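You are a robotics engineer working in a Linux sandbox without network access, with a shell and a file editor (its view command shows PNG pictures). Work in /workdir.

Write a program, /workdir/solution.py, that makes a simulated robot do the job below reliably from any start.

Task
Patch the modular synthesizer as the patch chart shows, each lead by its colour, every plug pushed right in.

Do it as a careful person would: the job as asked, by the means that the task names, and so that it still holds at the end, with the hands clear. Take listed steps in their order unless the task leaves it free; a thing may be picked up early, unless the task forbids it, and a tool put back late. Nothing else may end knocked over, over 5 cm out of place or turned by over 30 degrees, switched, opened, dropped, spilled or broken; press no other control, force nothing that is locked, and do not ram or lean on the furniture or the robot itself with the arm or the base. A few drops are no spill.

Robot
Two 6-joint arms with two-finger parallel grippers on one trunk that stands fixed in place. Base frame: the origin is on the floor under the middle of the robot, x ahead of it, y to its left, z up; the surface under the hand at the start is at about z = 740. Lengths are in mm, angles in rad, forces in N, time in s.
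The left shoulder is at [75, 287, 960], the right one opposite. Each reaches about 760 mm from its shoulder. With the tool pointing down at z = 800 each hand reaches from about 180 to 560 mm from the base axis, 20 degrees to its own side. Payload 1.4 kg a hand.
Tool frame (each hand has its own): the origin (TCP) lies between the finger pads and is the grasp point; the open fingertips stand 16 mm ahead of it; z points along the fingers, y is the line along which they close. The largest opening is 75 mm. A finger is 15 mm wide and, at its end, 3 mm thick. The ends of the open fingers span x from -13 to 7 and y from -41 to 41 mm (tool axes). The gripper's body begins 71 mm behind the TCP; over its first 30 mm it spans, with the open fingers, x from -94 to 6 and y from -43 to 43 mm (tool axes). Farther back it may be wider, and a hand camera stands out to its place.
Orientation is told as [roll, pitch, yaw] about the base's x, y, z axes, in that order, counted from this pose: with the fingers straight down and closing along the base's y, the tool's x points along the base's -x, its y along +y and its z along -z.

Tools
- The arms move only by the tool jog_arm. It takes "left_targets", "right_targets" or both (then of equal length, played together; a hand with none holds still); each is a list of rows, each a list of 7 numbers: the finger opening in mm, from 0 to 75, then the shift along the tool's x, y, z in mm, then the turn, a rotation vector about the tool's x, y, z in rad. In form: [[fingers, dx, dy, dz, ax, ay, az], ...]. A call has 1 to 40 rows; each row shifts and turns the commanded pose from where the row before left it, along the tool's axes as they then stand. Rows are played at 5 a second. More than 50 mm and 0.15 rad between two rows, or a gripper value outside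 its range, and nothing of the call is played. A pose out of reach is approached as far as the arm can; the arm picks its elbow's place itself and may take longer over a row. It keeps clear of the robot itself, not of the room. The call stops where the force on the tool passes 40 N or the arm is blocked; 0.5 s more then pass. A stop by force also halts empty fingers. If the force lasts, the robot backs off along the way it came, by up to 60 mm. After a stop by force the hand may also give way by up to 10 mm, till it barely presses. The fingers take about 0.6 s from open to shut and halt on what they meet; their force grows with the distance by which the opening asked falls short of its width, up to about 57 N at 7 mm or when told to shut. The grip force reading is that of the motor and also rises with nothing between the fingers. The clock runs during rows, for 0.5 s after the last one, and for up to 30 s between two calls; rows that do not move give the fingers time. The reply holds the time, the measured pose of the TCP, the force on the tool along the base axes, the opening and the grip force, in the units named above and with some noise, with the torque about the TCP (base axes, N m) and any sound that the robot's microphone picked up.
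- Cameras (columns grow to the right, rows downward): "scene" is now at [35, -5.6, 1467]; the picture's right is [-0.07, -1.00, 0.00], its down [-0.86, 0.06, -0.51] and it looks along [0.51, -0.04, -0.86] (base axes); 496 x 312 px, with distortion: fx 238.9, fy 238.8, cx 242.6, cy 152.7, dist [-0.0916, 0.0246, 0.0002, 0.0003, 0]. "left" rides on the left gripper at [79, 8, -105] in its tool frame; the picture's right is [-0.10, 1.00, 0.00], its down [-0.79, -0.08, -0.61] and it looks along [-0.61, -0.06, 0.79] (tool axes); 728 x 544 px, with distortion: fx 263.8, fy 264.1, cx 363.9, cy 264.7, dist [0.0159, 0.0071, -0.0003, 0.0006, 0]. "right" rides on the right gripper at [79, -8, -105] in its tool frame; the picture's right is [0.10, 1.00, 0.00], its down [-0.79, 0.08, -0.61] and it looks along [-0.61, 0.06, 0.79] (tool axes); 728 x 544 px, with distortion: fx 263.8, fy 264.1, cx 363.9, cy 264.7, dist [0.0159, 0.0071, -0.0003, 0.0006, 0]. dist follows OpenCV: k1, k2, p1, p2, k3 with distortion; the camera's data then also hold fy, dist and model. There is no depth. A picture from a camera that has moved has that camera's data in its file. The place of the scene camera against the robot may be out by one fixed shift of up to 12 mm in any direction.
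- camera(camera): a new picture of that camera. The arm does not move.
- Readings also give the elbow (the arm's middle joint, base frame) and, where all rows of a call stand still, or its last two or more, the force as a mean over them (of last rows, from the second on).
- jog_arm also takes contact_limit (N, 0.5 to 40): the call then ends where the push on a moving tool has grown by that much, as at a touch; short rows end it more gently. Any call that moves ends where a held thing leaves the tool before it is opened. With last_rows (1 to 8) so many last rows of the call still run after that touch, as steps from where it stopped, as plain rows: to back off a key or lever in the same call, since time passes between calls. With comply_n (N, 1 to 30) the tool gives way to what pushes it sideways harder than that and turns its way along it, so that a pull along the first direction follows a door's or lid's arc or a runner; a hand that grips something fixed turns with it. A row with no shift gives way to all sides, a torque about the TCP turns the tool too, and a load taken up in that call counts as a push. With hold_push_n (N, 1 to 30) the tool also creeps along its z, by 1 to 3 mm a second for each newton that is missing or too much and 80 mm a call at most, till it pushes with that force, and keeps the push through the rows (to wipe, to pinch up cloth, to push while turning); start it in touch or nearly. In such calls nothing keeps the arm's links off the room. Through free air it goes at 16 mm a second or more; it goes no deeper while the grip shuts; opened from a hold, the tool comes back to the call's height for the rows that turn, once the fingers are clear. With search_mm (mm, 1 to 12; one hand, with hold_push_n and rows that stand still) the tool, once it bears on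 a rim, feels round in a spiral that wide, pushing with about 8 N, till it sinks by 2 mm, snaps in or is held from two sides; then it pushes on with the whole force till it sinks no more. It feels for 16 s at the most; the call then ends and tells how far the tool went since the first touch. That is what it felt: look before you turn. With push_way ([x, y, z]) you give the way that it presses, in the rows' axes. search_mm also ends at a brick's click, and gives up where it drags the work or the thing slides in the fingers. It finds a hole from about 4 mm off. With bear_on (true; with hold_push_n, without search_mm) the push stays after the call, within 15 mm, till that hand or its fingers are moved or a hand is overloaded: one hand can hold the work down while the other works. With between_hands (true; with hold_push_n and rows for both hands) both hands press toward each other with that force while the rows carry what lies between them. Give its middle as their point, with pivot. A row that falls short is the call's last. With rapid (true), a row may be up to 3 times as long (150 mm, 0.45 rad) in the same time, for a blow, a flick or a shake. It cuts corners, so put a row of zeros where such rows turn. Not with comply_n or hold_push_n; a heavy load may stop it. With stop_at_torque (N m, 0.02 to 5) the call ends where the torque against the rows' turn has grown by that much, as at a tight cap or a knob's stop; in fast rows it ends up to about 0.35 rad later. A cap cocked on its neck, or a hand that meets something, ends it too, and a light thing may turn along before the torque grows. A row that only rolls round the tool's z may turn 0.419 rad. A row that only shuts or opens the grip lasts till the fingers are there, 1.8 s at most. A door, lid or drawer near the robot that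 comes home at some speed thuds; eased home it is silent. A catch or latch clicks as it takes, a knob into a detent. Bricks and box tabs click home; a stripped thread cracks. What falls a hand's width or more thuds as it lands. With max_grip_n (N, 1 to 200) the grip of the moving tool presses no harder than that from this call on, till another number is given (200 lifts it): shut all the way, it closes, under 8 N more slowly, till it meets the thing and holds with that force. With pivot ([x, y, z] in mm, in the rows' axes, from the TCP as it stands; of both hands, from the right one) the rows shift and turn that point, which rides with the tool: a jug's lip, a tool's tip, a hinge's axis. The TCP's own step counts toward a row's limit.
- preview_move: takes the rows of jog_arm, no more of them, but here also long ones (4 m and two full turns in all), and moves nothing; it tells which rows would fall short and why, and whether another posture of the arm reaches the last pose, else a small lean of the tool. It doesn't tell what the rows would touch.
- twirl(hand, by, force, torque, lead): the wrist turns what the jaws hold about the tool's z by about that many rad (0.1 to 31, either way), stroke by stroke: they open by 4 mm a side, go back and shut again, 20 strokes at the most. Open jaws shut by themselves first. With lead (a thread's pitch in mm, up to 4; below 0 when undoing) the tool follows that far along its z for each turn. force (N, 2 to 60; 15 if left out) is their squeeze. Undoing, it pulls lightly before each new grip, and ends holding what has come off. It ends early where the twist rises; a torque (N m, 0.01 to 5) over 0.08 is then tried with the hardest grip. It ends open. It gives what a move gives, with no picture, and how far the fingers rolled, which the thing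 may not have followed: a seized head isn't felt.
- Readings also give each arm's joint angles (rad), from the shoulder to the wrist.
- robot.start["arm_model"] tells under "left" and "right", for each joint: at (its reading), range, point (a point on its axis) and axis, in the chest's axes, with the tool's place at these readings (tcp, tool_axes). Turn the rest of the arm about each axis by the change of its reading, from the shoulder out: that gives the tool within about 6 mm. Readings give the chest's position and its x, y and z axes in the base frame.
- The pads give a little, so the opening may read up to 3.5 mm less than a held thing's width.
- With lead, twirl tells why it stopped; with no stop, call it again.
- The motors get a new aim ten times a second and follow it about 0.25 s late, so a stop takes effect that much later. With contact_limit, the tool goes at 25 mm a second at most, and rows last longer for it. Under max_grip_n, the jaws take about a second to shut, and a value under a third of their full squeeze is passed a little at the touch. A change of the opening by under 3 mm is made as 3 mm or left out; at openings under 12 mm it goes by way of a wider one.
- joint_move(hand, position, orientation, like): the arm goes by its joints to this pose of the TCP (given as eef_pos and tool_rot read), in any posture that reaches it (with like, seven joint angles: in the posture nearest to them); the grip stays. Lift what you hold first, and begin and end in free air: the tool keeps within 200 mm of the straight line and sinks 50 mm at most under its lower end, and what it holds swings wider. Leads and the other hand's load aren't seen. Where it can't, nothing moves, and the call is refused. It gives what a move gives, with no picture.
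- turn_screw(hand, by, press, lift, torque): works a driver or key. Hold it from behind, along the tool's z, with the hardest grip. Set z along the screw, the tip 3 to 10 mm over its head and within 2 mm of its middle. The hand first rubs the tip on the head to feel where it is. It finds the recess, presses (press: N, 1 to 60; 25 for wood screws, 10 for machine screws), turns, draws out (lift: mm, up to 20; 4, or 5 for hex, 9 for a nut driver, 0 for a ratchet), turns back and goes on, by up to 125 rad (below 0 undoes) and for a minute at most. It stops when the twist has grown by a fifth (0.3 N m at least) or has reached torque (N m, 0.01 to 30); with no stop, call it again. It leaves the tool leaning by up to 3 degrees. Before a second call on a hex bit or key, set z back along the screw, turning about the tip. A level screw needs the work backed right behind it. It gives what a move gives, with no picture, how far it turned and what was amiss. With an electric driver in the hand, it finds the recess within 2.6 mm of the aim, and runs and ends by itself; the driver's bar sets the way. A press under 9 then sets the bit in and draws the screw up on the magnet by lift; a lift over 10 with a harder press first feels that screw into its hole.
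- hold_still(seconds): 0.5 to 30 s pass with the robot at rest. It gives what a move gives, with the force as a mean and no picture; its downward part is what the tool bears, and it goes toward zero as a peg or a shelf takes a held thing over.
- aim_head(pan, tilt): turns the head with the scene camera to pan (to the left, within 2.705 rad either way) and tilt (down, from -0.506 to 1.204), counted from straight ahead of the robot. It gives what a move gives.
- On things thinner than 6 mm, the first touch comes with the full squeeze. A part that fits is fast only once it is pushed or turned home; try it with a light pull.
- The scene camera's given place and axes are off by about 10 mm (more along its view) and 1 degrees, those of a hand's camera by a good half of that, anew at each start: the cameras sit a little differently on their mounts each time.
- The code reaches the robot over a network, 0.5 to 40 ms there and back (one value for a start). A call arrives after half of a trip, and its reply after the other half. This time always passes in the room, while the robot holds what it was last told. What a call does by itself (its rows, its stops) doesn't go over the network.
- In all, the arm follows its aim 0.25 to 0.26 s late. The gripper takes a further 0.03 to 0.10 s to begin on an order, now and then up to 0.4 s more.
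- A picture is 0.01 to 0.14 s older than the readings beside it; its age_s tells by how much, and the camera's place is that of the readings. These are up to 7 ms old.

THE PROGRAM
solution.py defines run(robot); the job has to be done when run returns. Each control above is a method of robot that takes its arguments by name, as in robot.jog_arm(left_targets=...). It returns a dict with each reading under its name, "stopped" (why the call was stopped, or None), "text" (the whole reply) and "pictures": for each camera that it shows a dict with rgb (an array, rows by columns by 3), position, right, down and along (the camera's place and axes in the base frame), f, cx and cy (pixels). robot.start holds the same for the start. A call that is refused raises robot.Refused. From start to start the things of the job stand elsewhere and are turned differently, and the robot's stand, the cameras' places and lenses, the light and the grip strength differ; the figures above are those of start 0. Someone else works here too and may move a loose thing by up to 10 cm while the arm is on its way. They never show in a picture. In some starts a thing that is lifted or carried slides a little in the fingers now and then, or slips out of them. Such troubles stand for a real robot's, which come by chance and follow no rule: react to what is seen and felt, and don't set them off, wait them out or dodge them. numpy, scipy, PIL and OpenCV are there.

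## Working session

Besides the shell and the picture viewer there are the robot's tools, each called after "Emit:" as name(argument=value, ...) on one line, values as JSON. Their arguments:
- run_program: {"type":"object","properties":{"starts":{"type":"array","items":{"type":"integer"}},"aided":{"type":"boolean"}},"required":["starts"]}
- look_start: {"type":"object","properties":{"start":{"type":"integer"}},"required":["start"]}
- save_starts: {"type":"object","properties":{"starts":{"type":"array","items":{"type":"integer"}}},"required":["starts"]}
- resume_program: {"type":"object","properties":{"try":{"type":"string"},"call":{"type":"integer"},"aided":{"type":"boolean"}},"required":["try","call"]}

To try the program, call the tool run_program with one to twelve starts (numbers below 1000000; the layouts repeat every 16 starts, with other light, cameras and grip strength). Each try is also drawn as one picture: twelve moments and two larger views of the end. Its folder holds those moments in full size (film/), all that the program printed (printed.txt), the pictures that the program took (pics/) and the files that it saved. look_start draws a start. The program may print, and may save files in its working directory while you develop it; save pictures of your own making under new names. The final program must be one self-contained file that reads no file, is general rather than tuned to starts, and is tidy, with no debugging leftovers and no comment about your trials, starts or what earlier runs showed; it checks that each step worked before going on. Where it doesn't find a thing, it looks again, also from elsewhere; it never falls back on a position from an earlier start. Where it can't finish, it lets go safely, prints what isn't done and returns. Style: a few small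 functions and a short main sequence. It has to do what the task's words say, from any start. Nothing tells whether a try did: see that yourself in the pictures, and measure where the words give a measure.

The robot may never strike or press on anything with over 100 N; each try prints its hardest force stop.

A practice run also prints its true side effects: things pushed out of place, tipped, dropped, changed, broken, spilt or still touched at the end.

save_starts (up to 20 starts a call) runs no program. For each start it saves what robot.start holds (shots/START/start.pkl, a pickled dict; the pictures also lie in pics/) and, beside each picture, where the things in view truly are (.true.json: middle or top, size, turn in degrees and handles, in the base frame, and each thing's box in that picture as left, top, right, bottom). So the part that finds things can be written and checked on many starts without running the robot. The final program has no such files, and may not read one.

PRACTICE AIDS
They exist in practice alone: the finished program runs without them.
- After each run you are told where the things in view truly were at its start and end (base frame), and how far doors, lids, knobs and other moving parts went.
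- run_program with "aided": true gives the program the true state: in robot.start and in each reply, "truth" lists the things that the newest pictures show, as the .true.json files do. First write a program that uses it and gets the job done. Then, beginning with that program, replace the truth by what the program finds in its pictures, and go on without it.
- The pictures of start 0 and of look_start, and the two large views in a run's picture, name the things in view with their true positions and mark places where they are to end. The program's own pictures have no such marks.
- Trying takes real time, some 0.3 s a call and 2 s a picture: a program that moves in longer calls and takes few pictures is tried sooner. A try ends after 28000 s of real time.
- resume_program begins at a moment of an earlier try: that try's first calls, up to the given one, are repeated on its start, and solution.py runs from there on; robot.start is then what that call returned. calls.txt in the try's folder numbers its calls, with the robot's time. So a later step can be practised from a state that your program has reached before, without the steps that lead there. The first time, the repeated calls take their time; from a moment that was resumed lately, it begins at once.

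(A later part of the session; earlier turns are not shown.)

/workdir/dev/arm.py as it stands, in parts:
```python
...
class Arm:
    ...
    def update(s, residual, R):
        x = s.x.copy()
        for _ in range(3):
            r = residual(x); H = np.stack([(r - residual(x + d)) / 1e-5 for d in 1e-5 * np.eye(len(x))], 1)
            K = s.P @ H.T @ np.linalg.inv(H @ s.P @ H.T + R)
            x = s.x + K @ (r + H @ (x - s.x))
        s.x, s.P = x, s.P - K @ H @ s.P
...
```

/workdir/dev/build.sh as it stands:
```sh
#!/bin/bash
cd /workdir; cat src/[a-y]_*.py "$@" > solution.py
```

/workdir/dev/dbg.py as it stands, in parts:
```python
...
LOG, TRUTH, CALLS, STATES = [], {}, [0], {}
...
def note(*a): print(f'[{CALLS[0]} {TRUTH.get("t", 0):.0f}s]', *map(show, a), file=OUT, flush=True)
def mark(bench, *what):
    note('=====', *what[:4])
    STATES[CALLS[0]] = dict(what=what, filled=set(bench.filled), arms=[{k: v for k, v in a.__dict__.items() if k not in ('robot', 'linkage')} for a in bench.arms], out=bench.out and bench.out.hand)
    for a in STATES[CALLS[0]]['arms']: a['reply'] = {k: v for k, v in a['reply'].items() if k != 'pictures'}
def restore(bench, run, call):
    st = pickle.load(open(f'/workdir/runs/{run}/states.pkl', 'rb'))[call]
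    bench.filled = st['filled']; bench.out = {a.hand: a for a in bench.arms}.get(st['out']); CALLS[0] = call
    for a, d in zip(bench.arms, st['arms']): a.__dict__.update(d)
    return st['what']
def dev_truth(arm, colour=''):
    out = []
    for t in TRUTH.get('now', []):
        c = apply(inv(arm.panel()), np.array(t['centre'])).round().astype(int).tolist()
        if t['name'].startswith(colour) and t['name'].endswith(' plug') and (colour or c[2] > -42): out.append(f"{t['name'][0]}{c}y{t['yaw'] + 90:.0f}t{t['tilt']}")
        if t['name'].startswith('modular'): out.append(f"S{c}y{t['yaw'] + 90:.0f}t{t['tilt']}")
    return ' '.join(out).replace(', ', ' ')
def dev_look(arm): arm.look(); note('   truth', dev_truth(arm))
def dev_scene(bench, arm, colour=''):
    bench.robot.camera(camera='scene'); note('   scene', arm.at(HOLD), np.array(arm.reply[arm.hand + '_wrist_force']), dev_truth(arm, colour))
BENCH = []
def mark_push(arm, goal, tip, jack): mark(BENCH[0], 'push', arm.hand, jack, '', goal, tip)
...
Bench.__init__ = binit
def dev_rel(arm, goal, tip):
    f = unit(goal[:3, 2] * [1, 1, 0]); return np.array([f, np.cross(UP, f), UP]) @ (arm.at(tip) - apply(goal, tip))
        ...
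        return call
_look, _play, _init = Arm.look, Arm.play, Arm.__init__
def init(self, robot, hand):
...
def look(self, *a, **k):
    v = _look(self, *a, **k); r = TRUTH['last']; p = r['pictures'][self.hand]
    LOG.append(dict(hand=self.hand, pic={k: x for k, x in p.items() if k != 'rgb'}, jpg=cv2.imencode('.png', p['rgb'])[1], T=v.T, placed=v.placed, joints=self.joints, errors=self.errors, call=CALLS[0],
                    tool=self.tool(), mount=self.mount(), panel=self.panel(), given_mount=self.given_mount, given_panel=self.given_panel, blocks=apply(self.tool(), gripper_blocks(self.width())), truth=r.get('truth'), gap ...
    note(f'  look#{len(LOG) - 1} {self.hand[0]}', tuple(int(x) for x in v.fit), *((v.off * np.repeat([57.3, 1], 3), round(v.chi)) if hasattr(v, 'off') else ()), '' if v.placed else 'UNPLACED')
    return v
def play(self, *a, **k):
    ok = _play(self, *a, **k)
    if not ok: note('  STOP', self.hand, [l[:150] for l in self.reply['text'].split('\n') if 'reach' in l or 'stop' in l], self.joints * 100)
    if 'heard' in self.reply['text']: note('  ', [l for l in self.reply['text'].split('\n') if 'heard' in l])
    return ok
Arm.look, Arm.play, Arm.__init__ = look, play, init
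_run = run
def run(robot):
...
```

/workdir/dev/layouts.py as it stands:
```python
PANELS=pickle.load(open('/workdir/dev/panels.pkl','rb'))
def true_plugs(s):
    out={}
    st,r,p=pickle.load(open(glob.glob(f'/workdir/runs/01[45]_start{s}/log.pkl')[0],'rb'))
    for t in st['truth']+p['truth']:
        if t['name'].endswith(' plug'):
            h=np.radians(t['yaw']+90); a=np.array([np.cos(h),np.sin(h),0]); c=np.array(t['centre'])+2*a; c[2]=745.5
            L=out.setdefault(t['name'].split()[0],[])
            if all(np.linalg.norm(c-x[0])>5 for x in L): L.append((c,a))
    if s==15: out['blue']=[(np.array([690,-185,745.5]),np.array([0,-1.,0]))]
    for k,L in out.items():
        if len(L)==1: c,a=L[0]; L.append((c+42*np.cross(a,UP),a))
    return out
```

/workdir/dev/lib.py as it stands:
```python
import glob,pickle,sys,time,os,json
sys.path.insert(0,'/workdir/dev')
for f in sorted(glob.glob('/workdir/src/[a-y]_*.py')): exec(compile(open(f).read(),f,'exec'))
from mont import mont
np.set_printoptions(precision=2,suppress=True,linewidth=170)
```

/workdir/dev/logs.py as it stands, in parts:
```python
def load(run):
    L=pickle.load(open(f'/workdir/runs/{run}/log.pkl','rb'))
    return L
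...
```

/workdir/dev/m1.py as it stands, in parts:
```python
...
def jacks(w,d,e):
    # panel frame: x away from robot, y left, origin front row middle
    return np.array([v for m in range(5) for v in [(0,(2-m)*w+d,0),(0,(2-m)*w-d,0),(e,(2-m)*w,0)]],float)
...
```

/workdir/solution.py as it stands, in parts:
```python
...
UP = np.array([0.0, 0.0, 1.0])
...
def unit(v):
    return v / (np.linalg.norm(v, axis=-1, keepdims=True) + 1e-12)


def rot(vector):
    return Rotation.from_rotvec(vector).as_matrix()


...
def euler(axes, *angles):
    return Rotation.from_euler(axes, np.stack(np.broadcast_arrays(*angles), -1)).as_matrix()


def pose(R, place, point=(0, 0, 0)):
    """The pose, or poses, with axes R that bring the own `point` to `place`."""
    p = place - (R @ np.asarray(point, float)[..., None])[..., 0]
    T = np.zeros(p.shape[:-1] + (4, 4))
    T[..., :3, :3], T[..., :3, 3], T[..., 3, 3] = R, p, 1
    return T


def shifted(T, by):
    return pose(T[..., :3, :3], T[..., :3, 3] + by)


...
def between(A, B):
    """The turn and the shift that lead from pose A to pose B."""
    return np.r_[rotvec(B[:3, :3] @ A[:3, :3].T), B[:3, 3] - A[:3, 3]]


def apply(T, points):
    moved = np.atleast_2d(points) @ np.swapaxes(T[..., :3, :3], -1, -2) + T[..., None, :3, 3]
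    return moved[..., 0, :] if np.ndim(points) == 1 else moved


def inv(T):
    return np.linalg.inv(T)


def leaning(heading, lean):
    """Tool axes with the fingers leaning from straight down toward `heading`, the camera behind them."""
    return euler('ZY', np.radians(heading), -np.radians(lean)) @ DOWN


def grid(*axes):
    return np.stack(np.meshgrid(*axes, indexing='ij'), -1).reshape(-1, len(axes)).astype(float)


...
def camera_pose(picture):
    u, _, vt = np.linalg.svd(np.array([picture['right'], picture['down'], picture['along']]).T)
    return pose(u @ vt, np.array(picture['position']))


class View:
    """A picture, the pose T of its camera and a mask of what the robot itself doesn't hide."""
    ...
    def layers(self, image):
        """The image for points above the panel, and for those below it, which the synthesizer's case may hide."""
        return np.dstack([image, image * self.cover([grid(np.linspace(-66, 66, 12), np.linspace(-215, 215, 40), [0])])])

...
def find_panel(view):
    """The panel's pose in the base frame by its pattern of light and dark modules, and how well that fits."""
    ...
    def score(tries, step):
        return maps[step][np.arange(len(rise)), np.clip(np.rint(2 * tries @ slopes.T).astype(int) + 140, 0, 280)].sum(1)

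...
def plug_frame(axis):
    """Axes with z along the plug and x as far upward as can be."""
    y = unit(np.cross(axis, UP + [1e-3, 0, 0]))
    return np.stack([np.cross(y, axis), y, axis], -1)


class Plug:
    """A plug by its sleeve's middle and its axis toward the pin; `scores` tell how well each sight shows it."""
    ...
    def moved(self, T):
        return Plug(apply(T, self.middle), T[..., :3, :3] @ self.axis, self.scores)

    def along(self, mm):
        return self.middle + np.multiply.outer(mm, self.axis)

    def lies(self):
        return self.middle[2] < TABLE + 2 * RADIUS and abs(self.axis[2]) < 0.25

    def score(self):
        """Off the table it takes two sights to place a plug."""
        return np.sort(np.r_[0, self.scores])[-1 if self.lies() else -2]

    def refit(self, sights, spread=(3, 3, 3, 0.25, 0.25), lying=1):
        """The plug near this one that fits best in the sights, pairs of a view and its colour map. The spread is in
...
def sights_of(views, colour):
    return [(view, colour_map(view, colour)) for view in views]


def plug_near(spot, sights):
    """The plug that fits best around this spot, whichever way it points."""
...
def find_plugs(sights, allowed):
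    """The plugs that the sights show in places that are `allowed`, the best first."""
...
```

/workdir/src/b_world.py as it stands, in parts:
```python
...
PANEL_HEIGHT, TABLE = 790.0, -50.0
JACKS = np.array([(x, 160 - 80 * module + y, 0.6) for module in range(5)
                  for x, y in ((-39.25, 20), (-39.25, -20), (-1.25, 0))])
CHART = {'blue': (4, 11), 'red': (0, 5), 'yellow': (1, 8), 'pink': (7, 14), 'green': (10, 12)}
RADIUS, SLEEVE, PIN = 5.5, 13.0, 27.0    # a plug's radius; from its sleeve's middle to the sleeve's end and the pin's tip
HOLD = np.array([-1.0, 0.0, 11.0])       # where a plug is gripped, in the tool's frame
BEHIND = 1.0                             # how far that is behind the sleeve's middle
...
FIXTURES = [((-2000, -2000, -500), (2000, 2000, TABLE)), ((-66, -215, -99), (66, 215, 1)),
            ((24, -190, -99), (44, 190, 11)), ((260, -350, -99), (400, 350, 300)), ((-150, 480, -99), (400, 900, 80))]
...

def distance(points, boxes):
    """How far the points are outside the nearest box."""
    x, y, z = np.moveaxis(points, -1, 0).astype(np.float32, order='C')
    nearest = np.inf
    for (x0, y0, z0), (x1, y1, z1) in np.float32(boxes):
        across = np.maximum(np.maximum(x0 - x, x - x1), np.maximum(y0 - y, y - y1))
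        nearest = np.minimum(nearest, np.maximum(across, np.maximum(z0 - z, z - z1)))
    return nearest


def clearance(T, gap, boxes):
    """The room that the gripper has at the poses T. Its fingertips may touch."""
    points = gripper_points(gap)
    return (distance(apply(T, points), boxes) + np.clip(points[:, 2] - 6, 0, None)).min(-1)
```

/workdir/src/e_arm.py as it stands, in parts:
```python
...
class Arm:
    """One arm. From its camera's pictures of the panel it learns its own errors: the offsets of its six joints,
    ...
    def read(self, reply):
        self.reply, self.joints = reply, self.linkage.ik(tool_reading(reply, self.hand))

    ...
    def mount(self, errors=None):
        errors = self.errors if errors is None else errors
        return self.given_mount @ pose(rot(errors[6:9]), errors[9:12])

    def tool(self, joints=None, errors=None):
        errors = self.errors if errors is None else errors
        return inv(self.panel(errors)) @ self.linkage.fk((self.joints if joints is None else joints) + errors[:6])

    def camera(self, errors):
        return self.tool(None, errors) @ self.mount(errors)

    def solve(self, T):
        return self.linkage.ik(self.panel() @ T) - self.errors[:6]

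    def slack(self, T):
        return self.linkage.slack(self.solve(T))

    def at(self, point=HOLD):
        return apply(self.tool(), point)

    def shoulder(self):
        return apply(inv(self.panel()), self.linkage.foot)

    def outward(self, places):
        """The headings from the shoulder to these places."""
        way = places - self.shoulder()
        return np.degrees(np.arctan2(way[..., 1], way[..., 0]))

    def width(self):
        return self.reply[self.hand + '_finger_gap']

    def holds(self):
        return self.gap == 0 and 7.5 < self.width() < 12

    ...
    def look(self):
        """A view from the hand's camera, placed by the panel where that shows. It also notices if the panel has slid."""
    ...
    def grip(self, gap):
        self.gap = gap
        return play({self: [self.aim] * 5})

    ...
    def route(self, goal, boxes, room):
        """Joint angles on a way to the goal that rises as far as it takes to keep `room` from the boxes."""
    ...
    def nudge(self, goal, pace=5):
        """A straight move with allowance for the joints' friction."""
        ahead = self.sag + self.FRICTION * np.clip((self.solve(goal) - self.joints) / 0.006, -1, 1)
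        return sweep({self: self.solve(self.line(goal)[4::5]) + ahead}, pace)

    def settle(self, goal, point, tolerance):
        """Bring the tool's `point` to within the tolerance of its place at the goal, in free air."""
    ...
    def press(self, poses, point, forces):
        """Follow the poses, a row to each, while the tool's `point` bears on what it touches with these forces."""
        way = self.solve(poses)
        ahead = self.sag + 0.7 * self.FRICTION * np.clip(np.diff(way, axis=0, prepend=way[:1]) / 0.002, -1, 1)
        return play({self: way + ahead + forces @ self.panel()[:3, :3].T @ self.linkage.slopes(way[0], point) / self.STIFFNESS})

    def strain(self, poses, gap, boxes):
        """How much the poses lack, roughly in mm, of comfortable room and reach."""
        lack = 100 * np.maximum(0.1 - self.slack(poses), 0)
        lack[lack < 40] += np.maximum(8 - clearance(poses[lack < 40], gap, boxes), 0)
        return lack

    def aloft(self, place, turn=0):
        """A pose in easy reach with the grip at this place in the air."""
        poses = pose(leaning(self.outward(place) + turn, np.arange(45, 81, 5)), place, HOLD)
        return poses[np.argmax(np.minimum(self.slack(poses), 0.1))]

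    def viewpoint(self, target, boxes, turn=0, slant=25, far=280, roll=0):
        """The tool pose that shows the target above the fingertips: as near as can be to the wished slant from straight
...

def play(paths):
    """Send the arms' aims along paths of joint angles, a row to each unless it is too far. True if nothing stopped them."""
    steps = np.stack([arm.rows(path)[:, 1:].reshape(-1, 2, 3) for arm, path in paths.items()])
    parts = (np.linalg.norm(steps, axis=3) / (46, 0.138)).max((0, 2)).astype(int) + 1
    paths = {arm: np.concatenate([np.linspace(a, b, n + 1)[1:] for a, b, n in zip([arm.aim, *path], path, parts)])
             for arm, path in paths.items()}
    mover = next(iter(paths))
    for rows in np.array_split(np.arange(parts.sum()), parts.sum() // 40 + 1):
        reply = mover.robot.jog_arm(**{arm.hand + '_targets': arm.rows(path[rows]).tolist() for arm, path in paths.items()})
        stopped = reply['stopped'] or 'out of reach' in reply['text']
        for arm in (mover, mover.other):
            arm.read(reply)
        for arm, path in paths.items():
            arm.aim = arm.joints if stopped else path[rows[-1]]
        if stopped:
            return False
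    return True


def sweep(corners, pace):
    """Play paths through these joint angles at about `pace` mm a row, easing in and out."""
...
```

```bash
cd /workdir && python3 - <<'E'
def sub(path, old, new):
    s=open(path).read(); assert s.count(old)==1,(path,old,s.count(old)); open(path,'w').write(s.replace(old,new))
sub('src/e_arm.py','''        """How much the poses lack, roughly in mm, of comfortable room and reach."""
        lack = 100 * np.maximum(0.1 - self.slack(poses), 0)
        lack[lack < 40] += np.maximum(8 - clearance(poses[lack < 40], gap, boxes), 0)
        return lack''','''        """How much the poses lack of comfortable reach and room; about 10 where either is used up."""
        lack = 1000 * np.maximum(0.1 - self.slack(poses), 0) ** 2
        lack[lack < 80] += np.maximum(9 - clearance(poses[lack < 80], gap, boxes), 0) ** 2 / 5
        return lack''')
sub('src/b_world.py','''def distance(points, boxes):''','''def bulk(T):
    """Boxes round the gripper at the pose T."""
    balls = np.array([(0, 0, 0, 18), (-30, 0, -30, 30), (-50, 0, -70, 50), (-44, 0, -130, 45), (-44, 0, -190, 50), (70, 0, -115, 30)])
    return [(centre - radius, centre + radius) for centre, radius in zip(apply(T, balls[:, :3]), balls[:, 3])]


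def distance(points, boxes):''')
E
cat > src/f_bench.py <<'E'


# ---------------------------------------------------------------- looking around

def seated(jack):
    return Plug(JACKS[jack] + SLEEVE * UP, -UP)


def standing(sights, jack):
    """By how much the plug in this jack stands proud; None if no sight shows a plug there."""
    plug = seated(jack).refit(sights, (0.1, 1.5, 4, 0.002, 0.03), 0)
    off = plug.middle - seated(jack).middle
    note('standing?', jack, off, plug.scores)
    return off[2] if plug.scores.max() > 0.5 and np.hypot(*off[:2]) < 3.5 and off[2] > -4 else None


class Bench:
    """The two arms and those of them that aren't parked; the jacks that hold a plug, with its colour; the latest views
    of the table; and the places where a plug couldn't be taken."""
    CALIBRATION = [(40, 0, 30, 300, 0), (80, 30, 35, 260, 0), (-40, 10, 60, 260, 0), (120, -20, 50, 220, 0),
                   (80, 0, 15, 250, 60), (80, 0, 15, 250, -60)]

    def __init__(self, robot):
        self.robot, self.plugged, self.views, self.misses, self.out = robot, {}, [], [], set()
        self.arms = left, right = Arm(robot, 'left'), Arm(robot, 'right')
        left.other, right.other, self.home = right, left, None

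    def boxes(self, cords=False, also=()):
        """The obstacles, `also` plugs in these jacks; with `cords`, the room that the loops over the panel take up."""
        low, high = ((-20, -50, 0), (120, 50, 100)) if cords else ((-7, -7, 0), (7, 7, 45))
        return FIXTURES + [(JACKS[jack] + low, JACKS[jack] + high) for jack in (*self.plugged, *also)]

    def jacks_of(self, colour):
        return [jack for jack in self.plugged if self.plugged[jack] == colour]

    def park(self, arm):
        if arm in self.out:
            arm.gap = 75
            sweep({arm: arm.route(arm.tool(arm.parked), self.boxes(True), 40)}, 60)
            self.out.remove(arm)

    def go(self, arm, goal, room=40, pace=60, cords=False):
        """Bring the hand to the goal. The other one makes way, unless it holds a plug."""
        if not arm.other.holds():
            self.park(arm.other)
        self.out.add(arm)
        return sweep({arm: arm.route(goal, self.boxes(cords), room)}, pace)

    def go_both(self, goals, pace=30):
        """Move both hands at once. True if both still hold their plugs."""
        sweep({arm: arm.route(goal, self.boxes(), 30) for arm, goal in goals.items()}, pace)
        return all(arm.holds() for arm in self.arms)

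    def view(self, arm, target, *how, avoid=()):
        arm.gap = 75
        self.go(arm, arm.viewpoint(np.array(target, float), [*self.boxes(True), *avoid], *how), cords=True)
        return arm.look()

    def calibrate(self):
        """Find the panel with the head's camera and let each arm learn its errors from it. True if that worked."""
        for arm in self.arms:
            sweep({arm: [arm.parked]}, 60)
        for pan in (0, 0.5, -0.5):
            self.robot.aim_head(pan=pan, tilt=0.95)
            picture = self.robot.camera(camera='scene')['pictures']['scene']
            fit, panel = find_panel(View(picture, camera_pose(picture)))
            for arm in self.arms:
                arm.given_panel, arm.errors, arm.cov = panel, np.zeros(16), Arm.DOUBT
            if fit > 0.6 and all(sum(self.view(arm, (-20, y * arm.side, 0), *how).placed for y, *how in self.CALIBRATION) >= 4
                                 for arm in self.arms):
                self.home = self.arms[0].panel()
                return True
            for arm in self.arms:
                self.park(arm)
        return False

    def slid(self, points):
        """Where the points are in the frame that the panel had at first."""
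        return apply(inv(self.home) @ self.arms[0].panel(), points)

    def site(self):
        """The place in front of the synthesizer that both hands reach best, and the way to the robot's left."""
        places, shoulders = grid([-150], range(-160, 161, 10), [0]), np.array([arm.shoulder() for arm in self.arms]) * [1, 1, 0]
        reach = np.linalg.norm(places[:, None] - shoulders, axis=2)
        return places[np.argmin(np.abs(reach - 440).max(1))], unit(shoulders[0] - shoulders[1])

    def nearest(self, place, bias=0):
        """The arm on this place's side; one that is out counts as nearer by `bias`."""
        aside = apply(self.arms[0].panel(), np.array(place, float))[1]
        return max(self.arms, key=lambda arm: arm.side * aside + bias * (arm in self.out))

    def survey(self, x, y, turn=0, slant=30, far=310):
        view = self.view(self.nearest((x, y, 0), 240), (x, y, TABLE / 2), turn, slant, far)
        self.views = self.views[-3:] + [view]
        return view

    def loose(self, sights):
        """The plugs that the sights show on the table or on the synthesizer."""
        def allowed(points):
            missed = np.linalg.norm(points[..., None, :] - np.reshape(self.misses, (-1, 3)), axis=-1) < 15
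            return (missed.sum(-1) < 2) & (self.slid(points)[..., 0] < np.where(points[..., 2] < TABLE + 15, 195, 80))

        return find_plugs(sights, (-340, -440, TABLE + RADIUS), (240, 340, 40), allowed)

    def search(self, colour):
        """Look at place after place till a loose plug of this colour shows well, also at a second look."""
        places = [(-150, 0), (-110, -220), (-130, 210), (130, -60), (60, -260), (110, 180), (-20, 0), (-250, -100), (-250, 130)]
        for place in sorted(places, key=lambda place: colour != 'blue' or place != (130, -60)):
            sights = sights_of([self.survey(*place)], colour)
            plugs = self.loose(sights)
            note('found', *plugs)
            for plug in plugs[:1]:
                sights += sights_of([self.survey(*plug.middle[:2], 25, 20, 240)], colour)
                plugs = [plug for plug in self.loose(sights) if plug.scores[-1] > 0.55 and plug.score() > 0.65]
                note('again', *plugs)
                if plugs:
                    return plugs, sights
        return [], []

    def clutter(self, points):
        """How much lies on the table at these points, from 0 to 1."""
        amounts = np.zeros(points.shape[:-1])
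        for view in self.views:
            odd = np.linalg.norm((view.tint - np.float32([0.27, -0.4])) / np.float32([0.25, 0.4]), axis=-1) > 1
            seen = view.read(view.layers((2 * np.float32(odd) - 1) * view.free), points)
            amounts = np.where(seen != 0, seen, amounts)
        return (amounts + 1) / 2
E
cat > src/g_moves.py <<'E'


# ---------------------------------------------------------------- choosing poses

PITCH = 60    # degrees between the fingers and a plug that is held for plugging in
READY = Plug(HOLD, np.array([np.sin(np.radians(PITCH)), 0, np.cos(np.radians(PITCH))]))

# Grasps as pitch, roll about the plug and skew against it: for a plug on the table, for any other, for plugging in.
SKEWS = grid((0, 180), range(-36, 37, 12)).sum(1)
FROM_ABOVE, FROM_ANYWHERE = grid(range(40, 141, 5), range(-24, 25, 6), SKEWS), grid(range(45, 136, 15), range(-180, 180, 15), SKEWS[1::2])
FOR_PLUGGING = grid([PITCH], range(-180, 180, 6), [0])


def hand_axes(held):
    """In the tool's frame: the way the fingers point across the held plug, the way they close, the plug's axis."""
    ahead = unit(UP - held.axis[2] * held.axis)
    return ahead, np.cross(held.axis, ahead), held.axis


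def backed(T, mm):
    return T @ pose(np.eye(3), -mm * UP)


def grasp_pose(plug, pitch, roll=0, skew=0):
    turn = euler('ZXY', np.radians(roll), np.radians(skew), -np.radians(pitch))
    return pose(plug_frame(plug.axis) @ turn, plug.along(-BEHIND), HOLD)


def choose_grasp(bench, arms, plugs, grasps=None):
    """The cost, the arm, the plug and the angles of the best grasp."""
    options = []
    for arm, plug in itertools.product(arms, plugs):
        angles = grasps if grasps is not None else FROM_ABOVE if plug.lies() else FROM_ANYWHERE
        pitch, roll, skew = angles.T
        poses, boxes = grasp_pose(plug, pitch, roll, skew), bench.boxes() + bulk(arm.other.tool())
        cost = 15 * np.sin(np.radians(skew)) ** 2 + np.abs(pitch - 90) / 25 + 2 * (arm not in bench.out)
        cost += 4 * np.square(arm.solve(poses)[:, 4:] - [np.pi / 2, 0]) @ [1, 0.1] + 20 * max(0.8 - plug.score(), 0)
        if plug.lies():
            beside = plug.along(np.arange(-16, 9, 4))[:, None] + np.outer([-15, -12, -9, 9, 12, 15], plug_frame(plug.axis)[:, 1])
            cost += (roll / 10) ** 2 + 20 * bench.clutter(beside).mean()
        strain = arm.strain(poses, 28, boxes)
        strain[strain < 30] += arm.strain(backed(poses[strain < 30], 45), 28, boxes) / 2
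        best = np.argmin(cost + strain)
        options.append((cost[best] + strain[best], strain[best], arm, plug, angles[best]))
    return min(options, key=lambda option: option[0])[1:]


def seating(arm, held, jack, boxes):
    """The best tool pose that stands the held plug's tip on the jack, and its strain."""
    ahead, across, axis = hand_axes(held)
    poses = pose(euler('Z', np.radians(np.arange(-120, 121, 6))) @ [ahead, -across, -axis], JACKS[jack], held.along(PIN))
    strain = arm.strain(shifted(poses, (SLEEVE - PIN) * UP), 22, boxes) + 5 * (arm.solve(poses)[:, 4] - np.pi / 2) ** 2
    return poses[np.argmin(strain)], strain.min()


def choose_jacks(bench, colour):
    """The hands with their jacks, in the order of plugging in. A hand that reaches neither jack gets a spare one."""
    options = []
    for (first, second), (jack, mate) in itertools.product(itertools.permutations(bench.arms), itertools.permutations(CHART[colour])):
        begin = seating(first, READY, jack, bench.boxes())[1]
        for other in set(range(len(JACKS))) - {jack, *bench.plugged}:
            cost = begin + 2 * (first.side * (JACKS[jack][1] - JACKS[other][1]) < 0)
            if other != mate:
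                cost += 12 + max(np.linalg.norm(JACKS[other] - JACKS[jack]) - 170, 0) + 3 * (JACKS[other][0] > -20)
            options.append((cost, first, jack, second, other))
    best = (np.inf,)
    for cost, first, jack, second, other in sorted(options, key=lambda option: option[0]):
        if cost < best[0]:
            cost += seating(second, READY, other, bench.boxes(also=[jack]))[1]
            best = min(best, (cost, (first, jack), (second, other)), key=lambda option: option[0])
    note('plan', best[0], [(arm.hand, jack) for arm, jack in best[1:]])
    return best[1:]


def way_in(arm, goal):
    """A pose in front of the goal from which the hand passes under the loops."""
    ahead = unit(goal[:3, 2] * [1, 1, 0])
    poses = shifted(goal, np.outer([-120, -95, -70, -40], ahead) + np.outer([35, 45, 55, 60], UP))
    return poses[np.argmax(np.minimum(arm.slack(poses), 0))]


def waiting(bench, arm, goal):
    """A pose beside the other hand's goal, clear of that hand but near enough to leave the lead slack."""
    offsets = grid(range(-160, 41, 20), range(-180, 181, 20), (70, 110))
    offsets = offsets[(np.linalg.norm(offsets, axis=1) < 205) & (arm.side * offsets @ bench.site()[1] > 50)]
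    places = apply(goal, HOLD) + offsets
    poses = pose(leaning(arm.outward(places), PITCH), places, HOLD)
    room = clearance(poses, 10, bulk(goal) + bulk(way_in(arm.other, goal)))
    return poses[np.argmin(arm.strain(poses, 10, bench.boxes(True)) - np.minimum(room, 70) / 2 + offsets[:, 0] / 40)]


# ---------------------------------------------------------------- getting a lead into the hands

def let_go(arm, gap=30, back=70):
    arm.grip(gap)
    arm.nudge(backed(arm.tool(), back), 12)


def pick(bench, arm, plug, angles, colour, sights):
    """Look at the plug from close by and grip it. True if it is in the fingers."""
    note('grasp', arm.hand, plug, angles)
    arm.gap = 60
    if not bench.go(arm, backed(grasp_pose(plug, *angles), 45), 30, 50):
        return False
    sights = [(view, 0.3 * colours) for view, colours in sights] + sights_of([arm.look()], colour)
    seen = plug_near(plug.middle, sights)
    note('close', seen)
    dev_plug(arm, seen, colour)
    if seen.scores[-1] < 0.45 or seen.axis @ plug.axis < 0.85:
        return False
    options = angles + grid([0], range(-180, 180, 3), [0])
    turns = grasp_pose(seen, *options.T)[:, :3, :3] * grasp_pose(plug, *angles)[:3, :3]
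    goal = grasp_pose(seen, *options[np.argmax(turns.sum((1, 2)))])
    arm.gap = 26 + 20 * abs(np.sin(np.radians(angles[2]))) if seen.lies() else 40
    arm.nudge(backed(goal, 22), 10)
    arm.settle(backed(goal, 16), HOLD, (2, 2, 3))
    arm.nudge(goal, 4)
    held = seen.moved(inv(arm.tool()))
    arm.grip(0)
    note('down', held, 'gap', arm.width())
    arm.held = Plug(held.middle * [1, 0, 1], unit(held.axis * [1, 0, 1]))
    if not arm.holds():
        let_go(arm, 50)
    return arm.holds()


def shove(bench, y, way):
    """Slide the synthesizer some 25 mm at this y, toward the robot (way -1) or away from it (1), with shut fingers."""
    spot = np.array([-way * 84 + 10, y, -22])
    arm = bench.nearest(spot)
    poses = pose(leaning(*grid(arm.outward(spot) + np.arange(-30, 31, 10), range(20, 51, 5)).T), spot, HOLD)
    goal = poses[np.argmin(arm.strain(poses, 0, bench.boxes()) + np.abs(poses[:, :2, 2] - [0.5, 0]).sum(1))]
    arm.gap = 0
    if bench.go(arm, shifted(goal, 35 * UP), 30, 50, True):
        arm.nudge(goal, 8)
        steps, newtons = np.r_[np.linspace(0, 36, 14), [36] * 6], np.r_[[0] * 3, np.linspace(1, 7, 5), [7] * 8, 5, 3, 1, 0]
        arm.press(shifted(goal, np.outer(steps, [way, 0, 0])), HOLD, np.outer(newtons, [way, 0, min(way, 0) * 0.3]))
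        note('shoved', arm.at() - spot)
        arm.nudge(shifted(goal, np.array([-8 * way, 0, 10])), 10)
    bench.view(arm, (0, y / 3, 0), 0, 30, 300)
    dev_scene(bench, arm)


def set_straight(bench):
    """Slide the synthesizer back to where it stood."""
    for _ in range(6):
        ends = grid([0], (-170, 170), [0])
        off = bench.slid(ends)[:, 0]
        end = np.argmax(np.abs(off))
        if abs(off[end]) < 28:
            break
        shove(bench, ends[end, 1], -np.sign(off[end]))


def pick_loose(bench, colour):
    """Grip a plug of the loose lead, making room for that behind the synthesizer if need be. The hand, or None."""
    for _ in range(5):
        plugs, sights = bench.search(colour)
        if not plugs:
            return None
        strain, arm, plug, angles = choose_grasp(bench, bench.arms, plugs)
        note('strain', strain)
        if strain < 9 or plug.middle[0] < 66:
            break
        shove(bench, np.copysign(180, plug.middle[1]), -1)
    if strain < 60 and pick(bench, arm, plug, angles, colour, sights):
        return arm
    bench.misses.append(plug.middle)
    return None


def hoist(bench, arm):
    """Raise the gripped plug till its lead hangs free in front of the synthesizer. True if it does. A lead that lies by
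    a corner may be caught round the foot there; it comes out when drawn straight up, with the case lifting a little."""
    spot = arm.at()[:2]
    corner = np.sign(spot) * (68, 195)
    spot = corner + (20, 0) if np.linalg.norm(spot - corner) < 160 else np.clip(spot, (-180, -300), (80, 300))
    arm.nudge(shifted(arm.tool(), 50 * UP), 12)
    if not (arm.holds() and bench.go(arm, arm.aloft(np.r_[spot, 130]), 30, 30)):
        return False
    for height in (HIGH, HIGH + 45, HIGH + 90):
        arm.nudge(arm.aloft(np.r_[spot, height]), 14)
        dev_scene(bench, arm)
        if arm.at()[2] > height - 20:
            return arm.holds() and bench.go(arm, arm.aloft(bench.site()[0] + HIGH * UP), 30, 30) and arm.holds()
    return False


HIGH = 320    # the height at which a hand lets a lead hang


def take_hanging(bench, arm, colour):
    """Grip the plug that hangs from the other hand, ready for plugging in. True if both hands then hold the lead."""
    top = arm.other.at()
    avoid = [(top - (50, 50, HIGH), top + (50, 50, 0)), *bulk(arm.other.tool())]
    for turns in ((-20, 20), (35, 0), (-35, 10)):
        if arm.other.holds():
            sights = sights_of([bench.view(arm, top - 240 * UP, turn, 65, 290, avoid=avoid) for turn in turns], colour)
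            plugs = find_plugs(sights, top - (120, 120, 340), top + (120, 120, -130), lambda points: points[..., 2] > TABLE)
            note('hanging', *plugs)
            if plugs:
                strain, _, plug, angles = choose_grasp(bench, [arm], plugs[:1], FOR_PLUGGING)
                if strain < 20 and pick(bench, arm, plug, angles, colour, sights):
                    return arm.other.holds()
    return False


def swap(bench, upper):
    """The hands change heights, and the one that was on top lets its plug hang. True if that worked."""
    site, left = bench.site()
    aside, lower = upper.side * left, upper.other
    for mine, others in (((80, 300), (-80, 130)), ((70, 130), (-60, HIGH))):
        if not bench.go_both({arm: arm.aloft(site + out * aside + up * UP) for arm, (out, up) in ((upper, mine), (lower, others))}):
            return False
    let_go(upper, 60)
    return lower.holds()


def lay_down(bench):
    """Put what the hands hold on the table."""
    for arm in sorted(bench.arms, key=lambda arm: arm.at()[2]):
        if arm.gap == 0 and arm.width() > 1:
            if not arm.other.holds():
                place = np.array([-140, arm.at()[1], TABLE + 22])
                bench.go(arm, pose(leaning(arm.outward(place), 35), place, HOLD), 25, 30)
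            let_go(arm, 60)
            bench.park(arm)


# ---------------------------------------------------------------- plugging in

def measure_held(arm, colour):
    """Correct the held plug's place in the tool's frame by how the hand's camera sees it against the panel."""
    view = arm.look()
    expected = arm.held.moved(view.T @ inv(arm.mount()))
    seen = expected.refit(sights_of([view], colour), (0.05, 1.5, 4, 0.002, 0.06), 0)
    dev_plug(arm, seen, colour)
    return seen.moved(inv(arm.tool()))


def find_hole(arm, goal, tip, start, end):
    """Set the pin down at `start` from the goal and draw it lightly to `end`. True if the hole has caught it."""
    arm.settle(shifted(goal, start + 6 * UP), tip, (1, 1, 3))
    arm.nudge(shifted(goal, start - UP), 2.5)
    arm.press(shifted(goal, [start - UP] * 3), tip, np.outer([2, 4, 4], -UP))
    trail, way = [arm.at(tip)], unit(end - start)
    note('  landed', dev_rel(arm, goal, tip))
    for stretch in np.linspace(start, end, 13)[1:].reshape(4, 3, 3):
        pull = 3 * unit((apply(goal, tip) + stretch[-1] + 8 * way - trail[-1]) * [1, 1, 0])
        arm.press(shifted(goal, stretch - UP), tip, pull - 4 * UP)
        note('  drag', dev_rel(arm, goal, tip))
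        trail.append(arm.at(tip))
        sunk = max(point[2] for point in trail) - trail[-1][2]
        if sunk > 1.5 or sunk > 0.7 and len(trail) > 2 and (trail[-1] - trail[-2]) @ way < 1:
            return True
    return (trail[-1] - trail[-3]) @ way < 2


def push_home(arm, goal, tip):
    """Push the plug down, rocking it a little so that it doesn't jam, till it snaps in. True if it has gone in."""
    ahead, across = unit(goal[:3, 2] * [1, 1, 0]), goal[:3, 1]
    newtons = np.r_[7, 10, np.linspace(12, 23, 16), 19, 15, 11, 7, 3, 1]
    rows = np.arange(len(newtons))
    rocking = np.outer(0.06 * np.sin(rows * np.pi / 3), across) + np.outer(0.035 * np.sin(rows * np.pi / 4.5), ahead)
    turns = rot(rocking * (rows <= 18)[:, None]) @ goal[:3, :3]
    for attempt in range(3):
        place = arm.at(tip)
        depths = np.linspace(0, place[2] - seated(0).along(PIN)[2], 9)[np.minimum(rows, 8)]
        arm.press(pose(turns, place - np.outer(depths, UP), tip), tip, np.outer(newtons, -UP))
        depth = -arm.at(tip)[2]
        note('push', attempt, dev_rel(arm, goal, tip), 57.3 * between(goal, arm.tool())[:3] @ np.array([ahead, across, UP]).T)
        if 'snap' in arm.reply['text']:
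            return True
        if depth < 3.5:
            break
        if attempt:
            arm.grip(15)
            arm.grip(0)
    return depth > 6


def insert(bench, arm, colour, jack):
    """Plug the held plug into the jack and let go of it. True if it then stands there."""
    goal = seating(arm, arm.held, jack, bench.boxes())[0]
    if not bench.go(arm, shifted(goal, 16 * UP), 12, 20):
        return False
    for side, reach in ((0, 6), (2, 7), (-2, 7), (0, 10)):
        if not arm.holds():
            return False
        held = measure_held(arm, colour)
        (goal, strain), tip = seating(arm, held, jack, bench.boxes()), held.along(PIN)
        note('held', held, 'strain', strain)
        if strain > 25:
            return False
        ahead, across, _ = hand_axes(held) @ goal[:3, :3].T
        if find_hole(arm, goal, tip, side * across - reach * ahead, side * across + reach * ahead) and push_home(arm, goal, tip):
            let_go(arm, 22)
            bench.plugged[jack] = colour
            standing(sights_of([arm.look()], colour), jack)
            arm.nudge(way_in(arm, shifted(goal, 25 * UP)), 20)
            return True
        arm.nudge(pose(goal[:3, :3], np.r_[arm.at(tip)[:2], 16], tip), 8)
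    return False


def plug_in(bench, colour):
    """Plug in both ends of the lead that the hands hold."""
    (first, jack), (second, mate) = choose_jacks(bench, colour)
    site, left = bench.site()
    goal = seating(first, first.held, jack, bench.boxes())[0]
    if (bench.go_both({arm: arm.aloft(site + 80 * arm.side * left + np.clip(arm.at()[2], 130, 250) * UP) for arm in bench.arms})
            and bench.go_both({first: way_in(first, goal), second: waiting(bench, second, goal)})
            and insert(bench, first, colour, jack) and second.holds()):
        mark(bench, 'second', colour)
        bench.go(second, way_in(second, seating(second, second.held, mate, bench.boxes())[0]), 20, 30)
        insert(bench, second, colour, mate)


def patch(bench, colour):
    """One go at getting the lead of this colour into its jacks."""
    mark(bench, 'patch', colour)
    arm = pick_loose(bench, colour)
    if arm and hoist(bench, arm) and take_hanging(bench, arm.other, colour) and swap(bench, arm) and take_hanging(bench, arm, colour):
        mark(bench, 'plug_in', colour)
        plug_in(bench, colour)
    lay_down(bench)
    set_straight(bench)
E
cat > dev/x2.py <<'E'

def run(robot):
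    bench = Bench(robot)
    job = open('/workdir/dev/job.txt').read().split()
    if job[0] == 'new':
        bench.calibrate()
    else:
        what = restore(bench, job[0], int(job[1]))
        if what[0] == 'plug_in':
            plug_in(bench, what[1]); lay_down(bench)
    for colour in job[2:] or CHART:
        for _ in range(2):
            if not bench.jacks_of(colour):
                patch(bench, colour)
    mark(bench, 'end', bench.plugged)
    for arm in bench.arms:
        bench.park(arm)
E
python3 - <<'E'
def sub(path, old, new):
    s=open(path).read(); assert s.count(old)==1,(path,old,s.count(old)); open(path,'w').write(s.replace(old,new))
p='/workdir/dev/dbg.py'
s=open(p).read()
a=s.index('def mark('); b=s.index('def dev_truth')
s=s[:a]+'''def mark(bench, *what):
    note('=====', *what[:4])
    STATES[CALLS[0]] = dict(what=what, plugged=dict(bench.plugged), home=bench.home, out=[a.hand for a in bench.out],
        arms=[{k: (v.middle, v.axis) if isinstance(v, Plug) else v for k, v in a.__dict__.items() if k not in ('robot', 'linkage', 'other')} for a in bench.arms])
    for a in STATES[CALLS[0]]['arms']: a['reply'] = {k: v for k, v in a['reply'].items() if k != 'pictures'}
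def restore(bench, run, call):
    st = pickle.load(open(f'/workdir/runs/{run}/states.pkl', 'rb'))[call]
    bench.plugged = st['plugged']; bench.home = st['home']; bench.out = {a for a in bench.arms if a.hand in st['out']}; CALLS[0] = call
    for a, d in zip(bench.arms, st['arms']): a.__dict__.update(d); a.held = a.held and Plug(*a.held)
    return st['what']
def dev_plug(arm, seen, colour):
    L = [t for t in TRUTH.get('now', []) if t['name'] == colour + ' plug']
    if not L: return
    c = [apply(inv(arm.panel()), np.array(t['centre'])) for t in L]; i = int(np.argmin([np.linalg.norm(x - seen.middle) for x in c]))
    a = arm.panel()[:3, :3] @ seen.axis
    note('      true', c[i] - seen.middle, 'tilt', L[i]['tilt'], 'est', round(np.degrees(np.arccos(-a[2]))))
'''+s[b:]
a=s.index('BENCH = []'); b=s.index('def dev_rel')
s=s[:a]+s[b:]
s=s.replace("_look, _play, _init = Arm.look, Arm.play, Arm.__init__","_look, _play, _init = Arm.look, play, Arm.__init__")
a=s.index('def play(self'); b=s.index('_run = run')
s=s[:a]+'''def play(paths):
    ok = _play(paths); self = next(iter(paths))
    if not ok: note('  STOP', [a.hand[0] for a in paths], [l[:130] for l in self.reply['text'].split('\\n') if 'reach' in l or 'stopped' in l], *[(a.joints * 100).round().astype(int) for a in paths])
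    if 'heard' in self.reply['text']: note('  ', [l for l in self.reply['text'].split('\\n') if 'heard' in l])
    return ok
Arm.look, Arm.__init__ = look, init
'''+s[b:]
s=s.replace("'' if v.placed else 'UNPLACED')","('SLID' if v.slid else '') if v.placed else 'UNPLACED')")
s=s.replace("c[2] > -42): out","c[2] > 20): out")
open(p,'w').write(s)
E
dev/build.sh dev/x2.py dev/dbg.py; echo new 0 blue red > dev/job.txt; python3 -c "
import ast;ast.parse(open('/workdir/solution.py').read())"
cat > dev/t3.py <<'E'
exec(open('/workdir/dev/lib.py').read()); exec(open('/workdir/dev/layouts.py').read())
def note(*a): print(*a,end=' ')
class R: start=pickle.load(open('/workdir/shots/0/start.pkl','rb'))
b=Bench(R)
for s in range(16):
    P=PANELS[s].copy(); P[2,3]=790; b.plugged={}
    for a in b.arms: a.given_panel=P; a.joints=a.parked
    t=time.process_time(); print(s,b.site()[0][1],end=' ')
    st,arm,plug,ang=choose_grasp(b,b.arms,[Plug(c,ax,[.9,.9]).moved(inv(P)) for c,ax in true_plugs(s)['blue']]); print(f'blue {st:.0f}',arm.hand[0],ang,f'{time.process_time()-t:.1f}s',end=' ')
    note=lambda *a:print(f'{a[1]:.0f}'+''.join(f'{h[0]}{j}' for h,j in a[2]),end=' ')
    for c in CHART:
        (f,j),(g,k)=choose_jacks(b,c); goal=seating(f,READY,j,b.boxes())[0]; W=waiting(b,g,goal)
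        print(f'w{clearance(W,10,bulk(goal)+bulk(way_in(f,goal))):.0f}/{g.slack(W):.1f}',end=' '); b.plugged.update({x:c for x in CHART[c]})
    print(f'{time.process_time()-t:.1f}s')
E
python3 dev/t3.py
```

```text
0 40.0 blue 16 r [125.  18.   0.] 0.1s 0l4r11 w70/0.2 4r0l5 w81/0.1 1r8l1 w71/0.2 0r14l7 w69/0.6 0r12l10 w71/0.4 0.3s
1 90.0 blue 13 r [105.  12. 216.] 0.3s 0l4r11 w71/0.1 3r0l5 w69/0.1 2r8l1 w70/0.3 0r14l7 w75/0.7 0r12l10 w71/0.6 0.4s
2 40.0 blue 6 r [135.   0. -12.] 0.1s 0l4r11 w75/0.1 3r0l5 w82/0.1 2r8l1 w71/0.2 0l7r14 w72/0.1 0r12l10 w73/0.3 0.3s
3 -30.0 blue 0 r [ 90.   0. 180.] 0.8s 0l4r11 w73/0.2 4r0l5 w85/0.1 1r8l1 w71/0.2 0l7r14 w72/0.1 0l10r12 w86/0.1 1.0s
4 0.0 blue 3 r [130.   0. -24.] 0.1s 0r11l4 w70/0.3 4l5r0 w81/0.3 1r8l1 w71/0.1 0l7r14 w71/0.1 0l10r12 w84/0.1 0.3s
5 20.0 blue 4 r [135.   0. -36.] 0.2s 0r11l4 w70/0.3 4r0l5 w80/0.1 1r8l1 w71/0.1 0l7r14 w86/0.1 0r12l10 w71/0.4 0.3s
6 -110.0 blue 39 r [125.  24. -24.] 0.1s 0l4r11 w70/0.4 12l0r6 w76/0.8 0r8l1 w81/0.2 0r14l7 w70/0.2 0l10r12 w71/0.2 0.3s
7 -10.0 blue 4 r [135.   0. -36.] 0.1s 0r11l4 w70/0.2 4r0l5 w76/0.1 1r8l1 w72/0.1 0l7r14 w71/0.1 0r12l10 w71/0.3 0.3s
8 30.0 blue 25 r [125.  24. -12.] 0.1s 0r11l4 w70/0.4 4r0l5 w77/0.1 1r8l1 w73/0.2 0r14l7 w69/0.6 0l10r12 w84/0.1 0.3s
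9 -60.0 blue 81 r [ 45.  18. 180.] 0.1s 0r11l4 w71/0.2 4r0l5 w82/0.1 0r8l1 w70/0.1 0l7r14 w72/0.1 0l10r12 w69/0.2 0.2s
10 -50.0 blue 4 r [ 95.  18. 168.] 0.1s 0r11l4 w74/0.1 5r0l5 w69/0.1 0r8l1 w71/0.2 0l7r14 w74/0.1 0l10r12 w87/0.1 0.3s
11 40.0 blue 1 r [ 95.  12. 168.] 0.2s 0r11l4 w70/0.3 4r0l5 w80/0.1 1r8l1 w72/0.1 0l7r14 w85/0.1 0r12l10 w71/0.4 0.4s
12 -10.0 blue 12 r [125.  12. -36.] 0.1s 0l4r11 w72/0.1 4r0l5 w77/0.2 1r8l1 w71/0.1 0l7r14 w70/0.2 0r12l10 w71/0.3 0.3s
13 20.0 blue 10 r [ 85.  24. 192.] 0.1s 0l4r11 w72/0.2 4r0l5 w79/0.1 1r8l1 w71/0.1 0l7r14 w86/0.1 0l10r12 w82/0.1 0.3s
14 -80.0 blue 1 l [120.   0. 192.] 0.2s 12l11r12 w76/1.1 17l0r6 w99/0.9 15l8r12 w82/0.3 2r7l14 w72/0.1 0r12l10 w75/0.1 0.3s
15 -20.0 blue 7 r [130.   6. -36.] 0.1s 0l4r11 w72/0.2 4r0l5 w76/0.1 1r8l1 w81/0.1 0l7r14 w70/0.2 0r12l10 w71/0.3 0.3s
```

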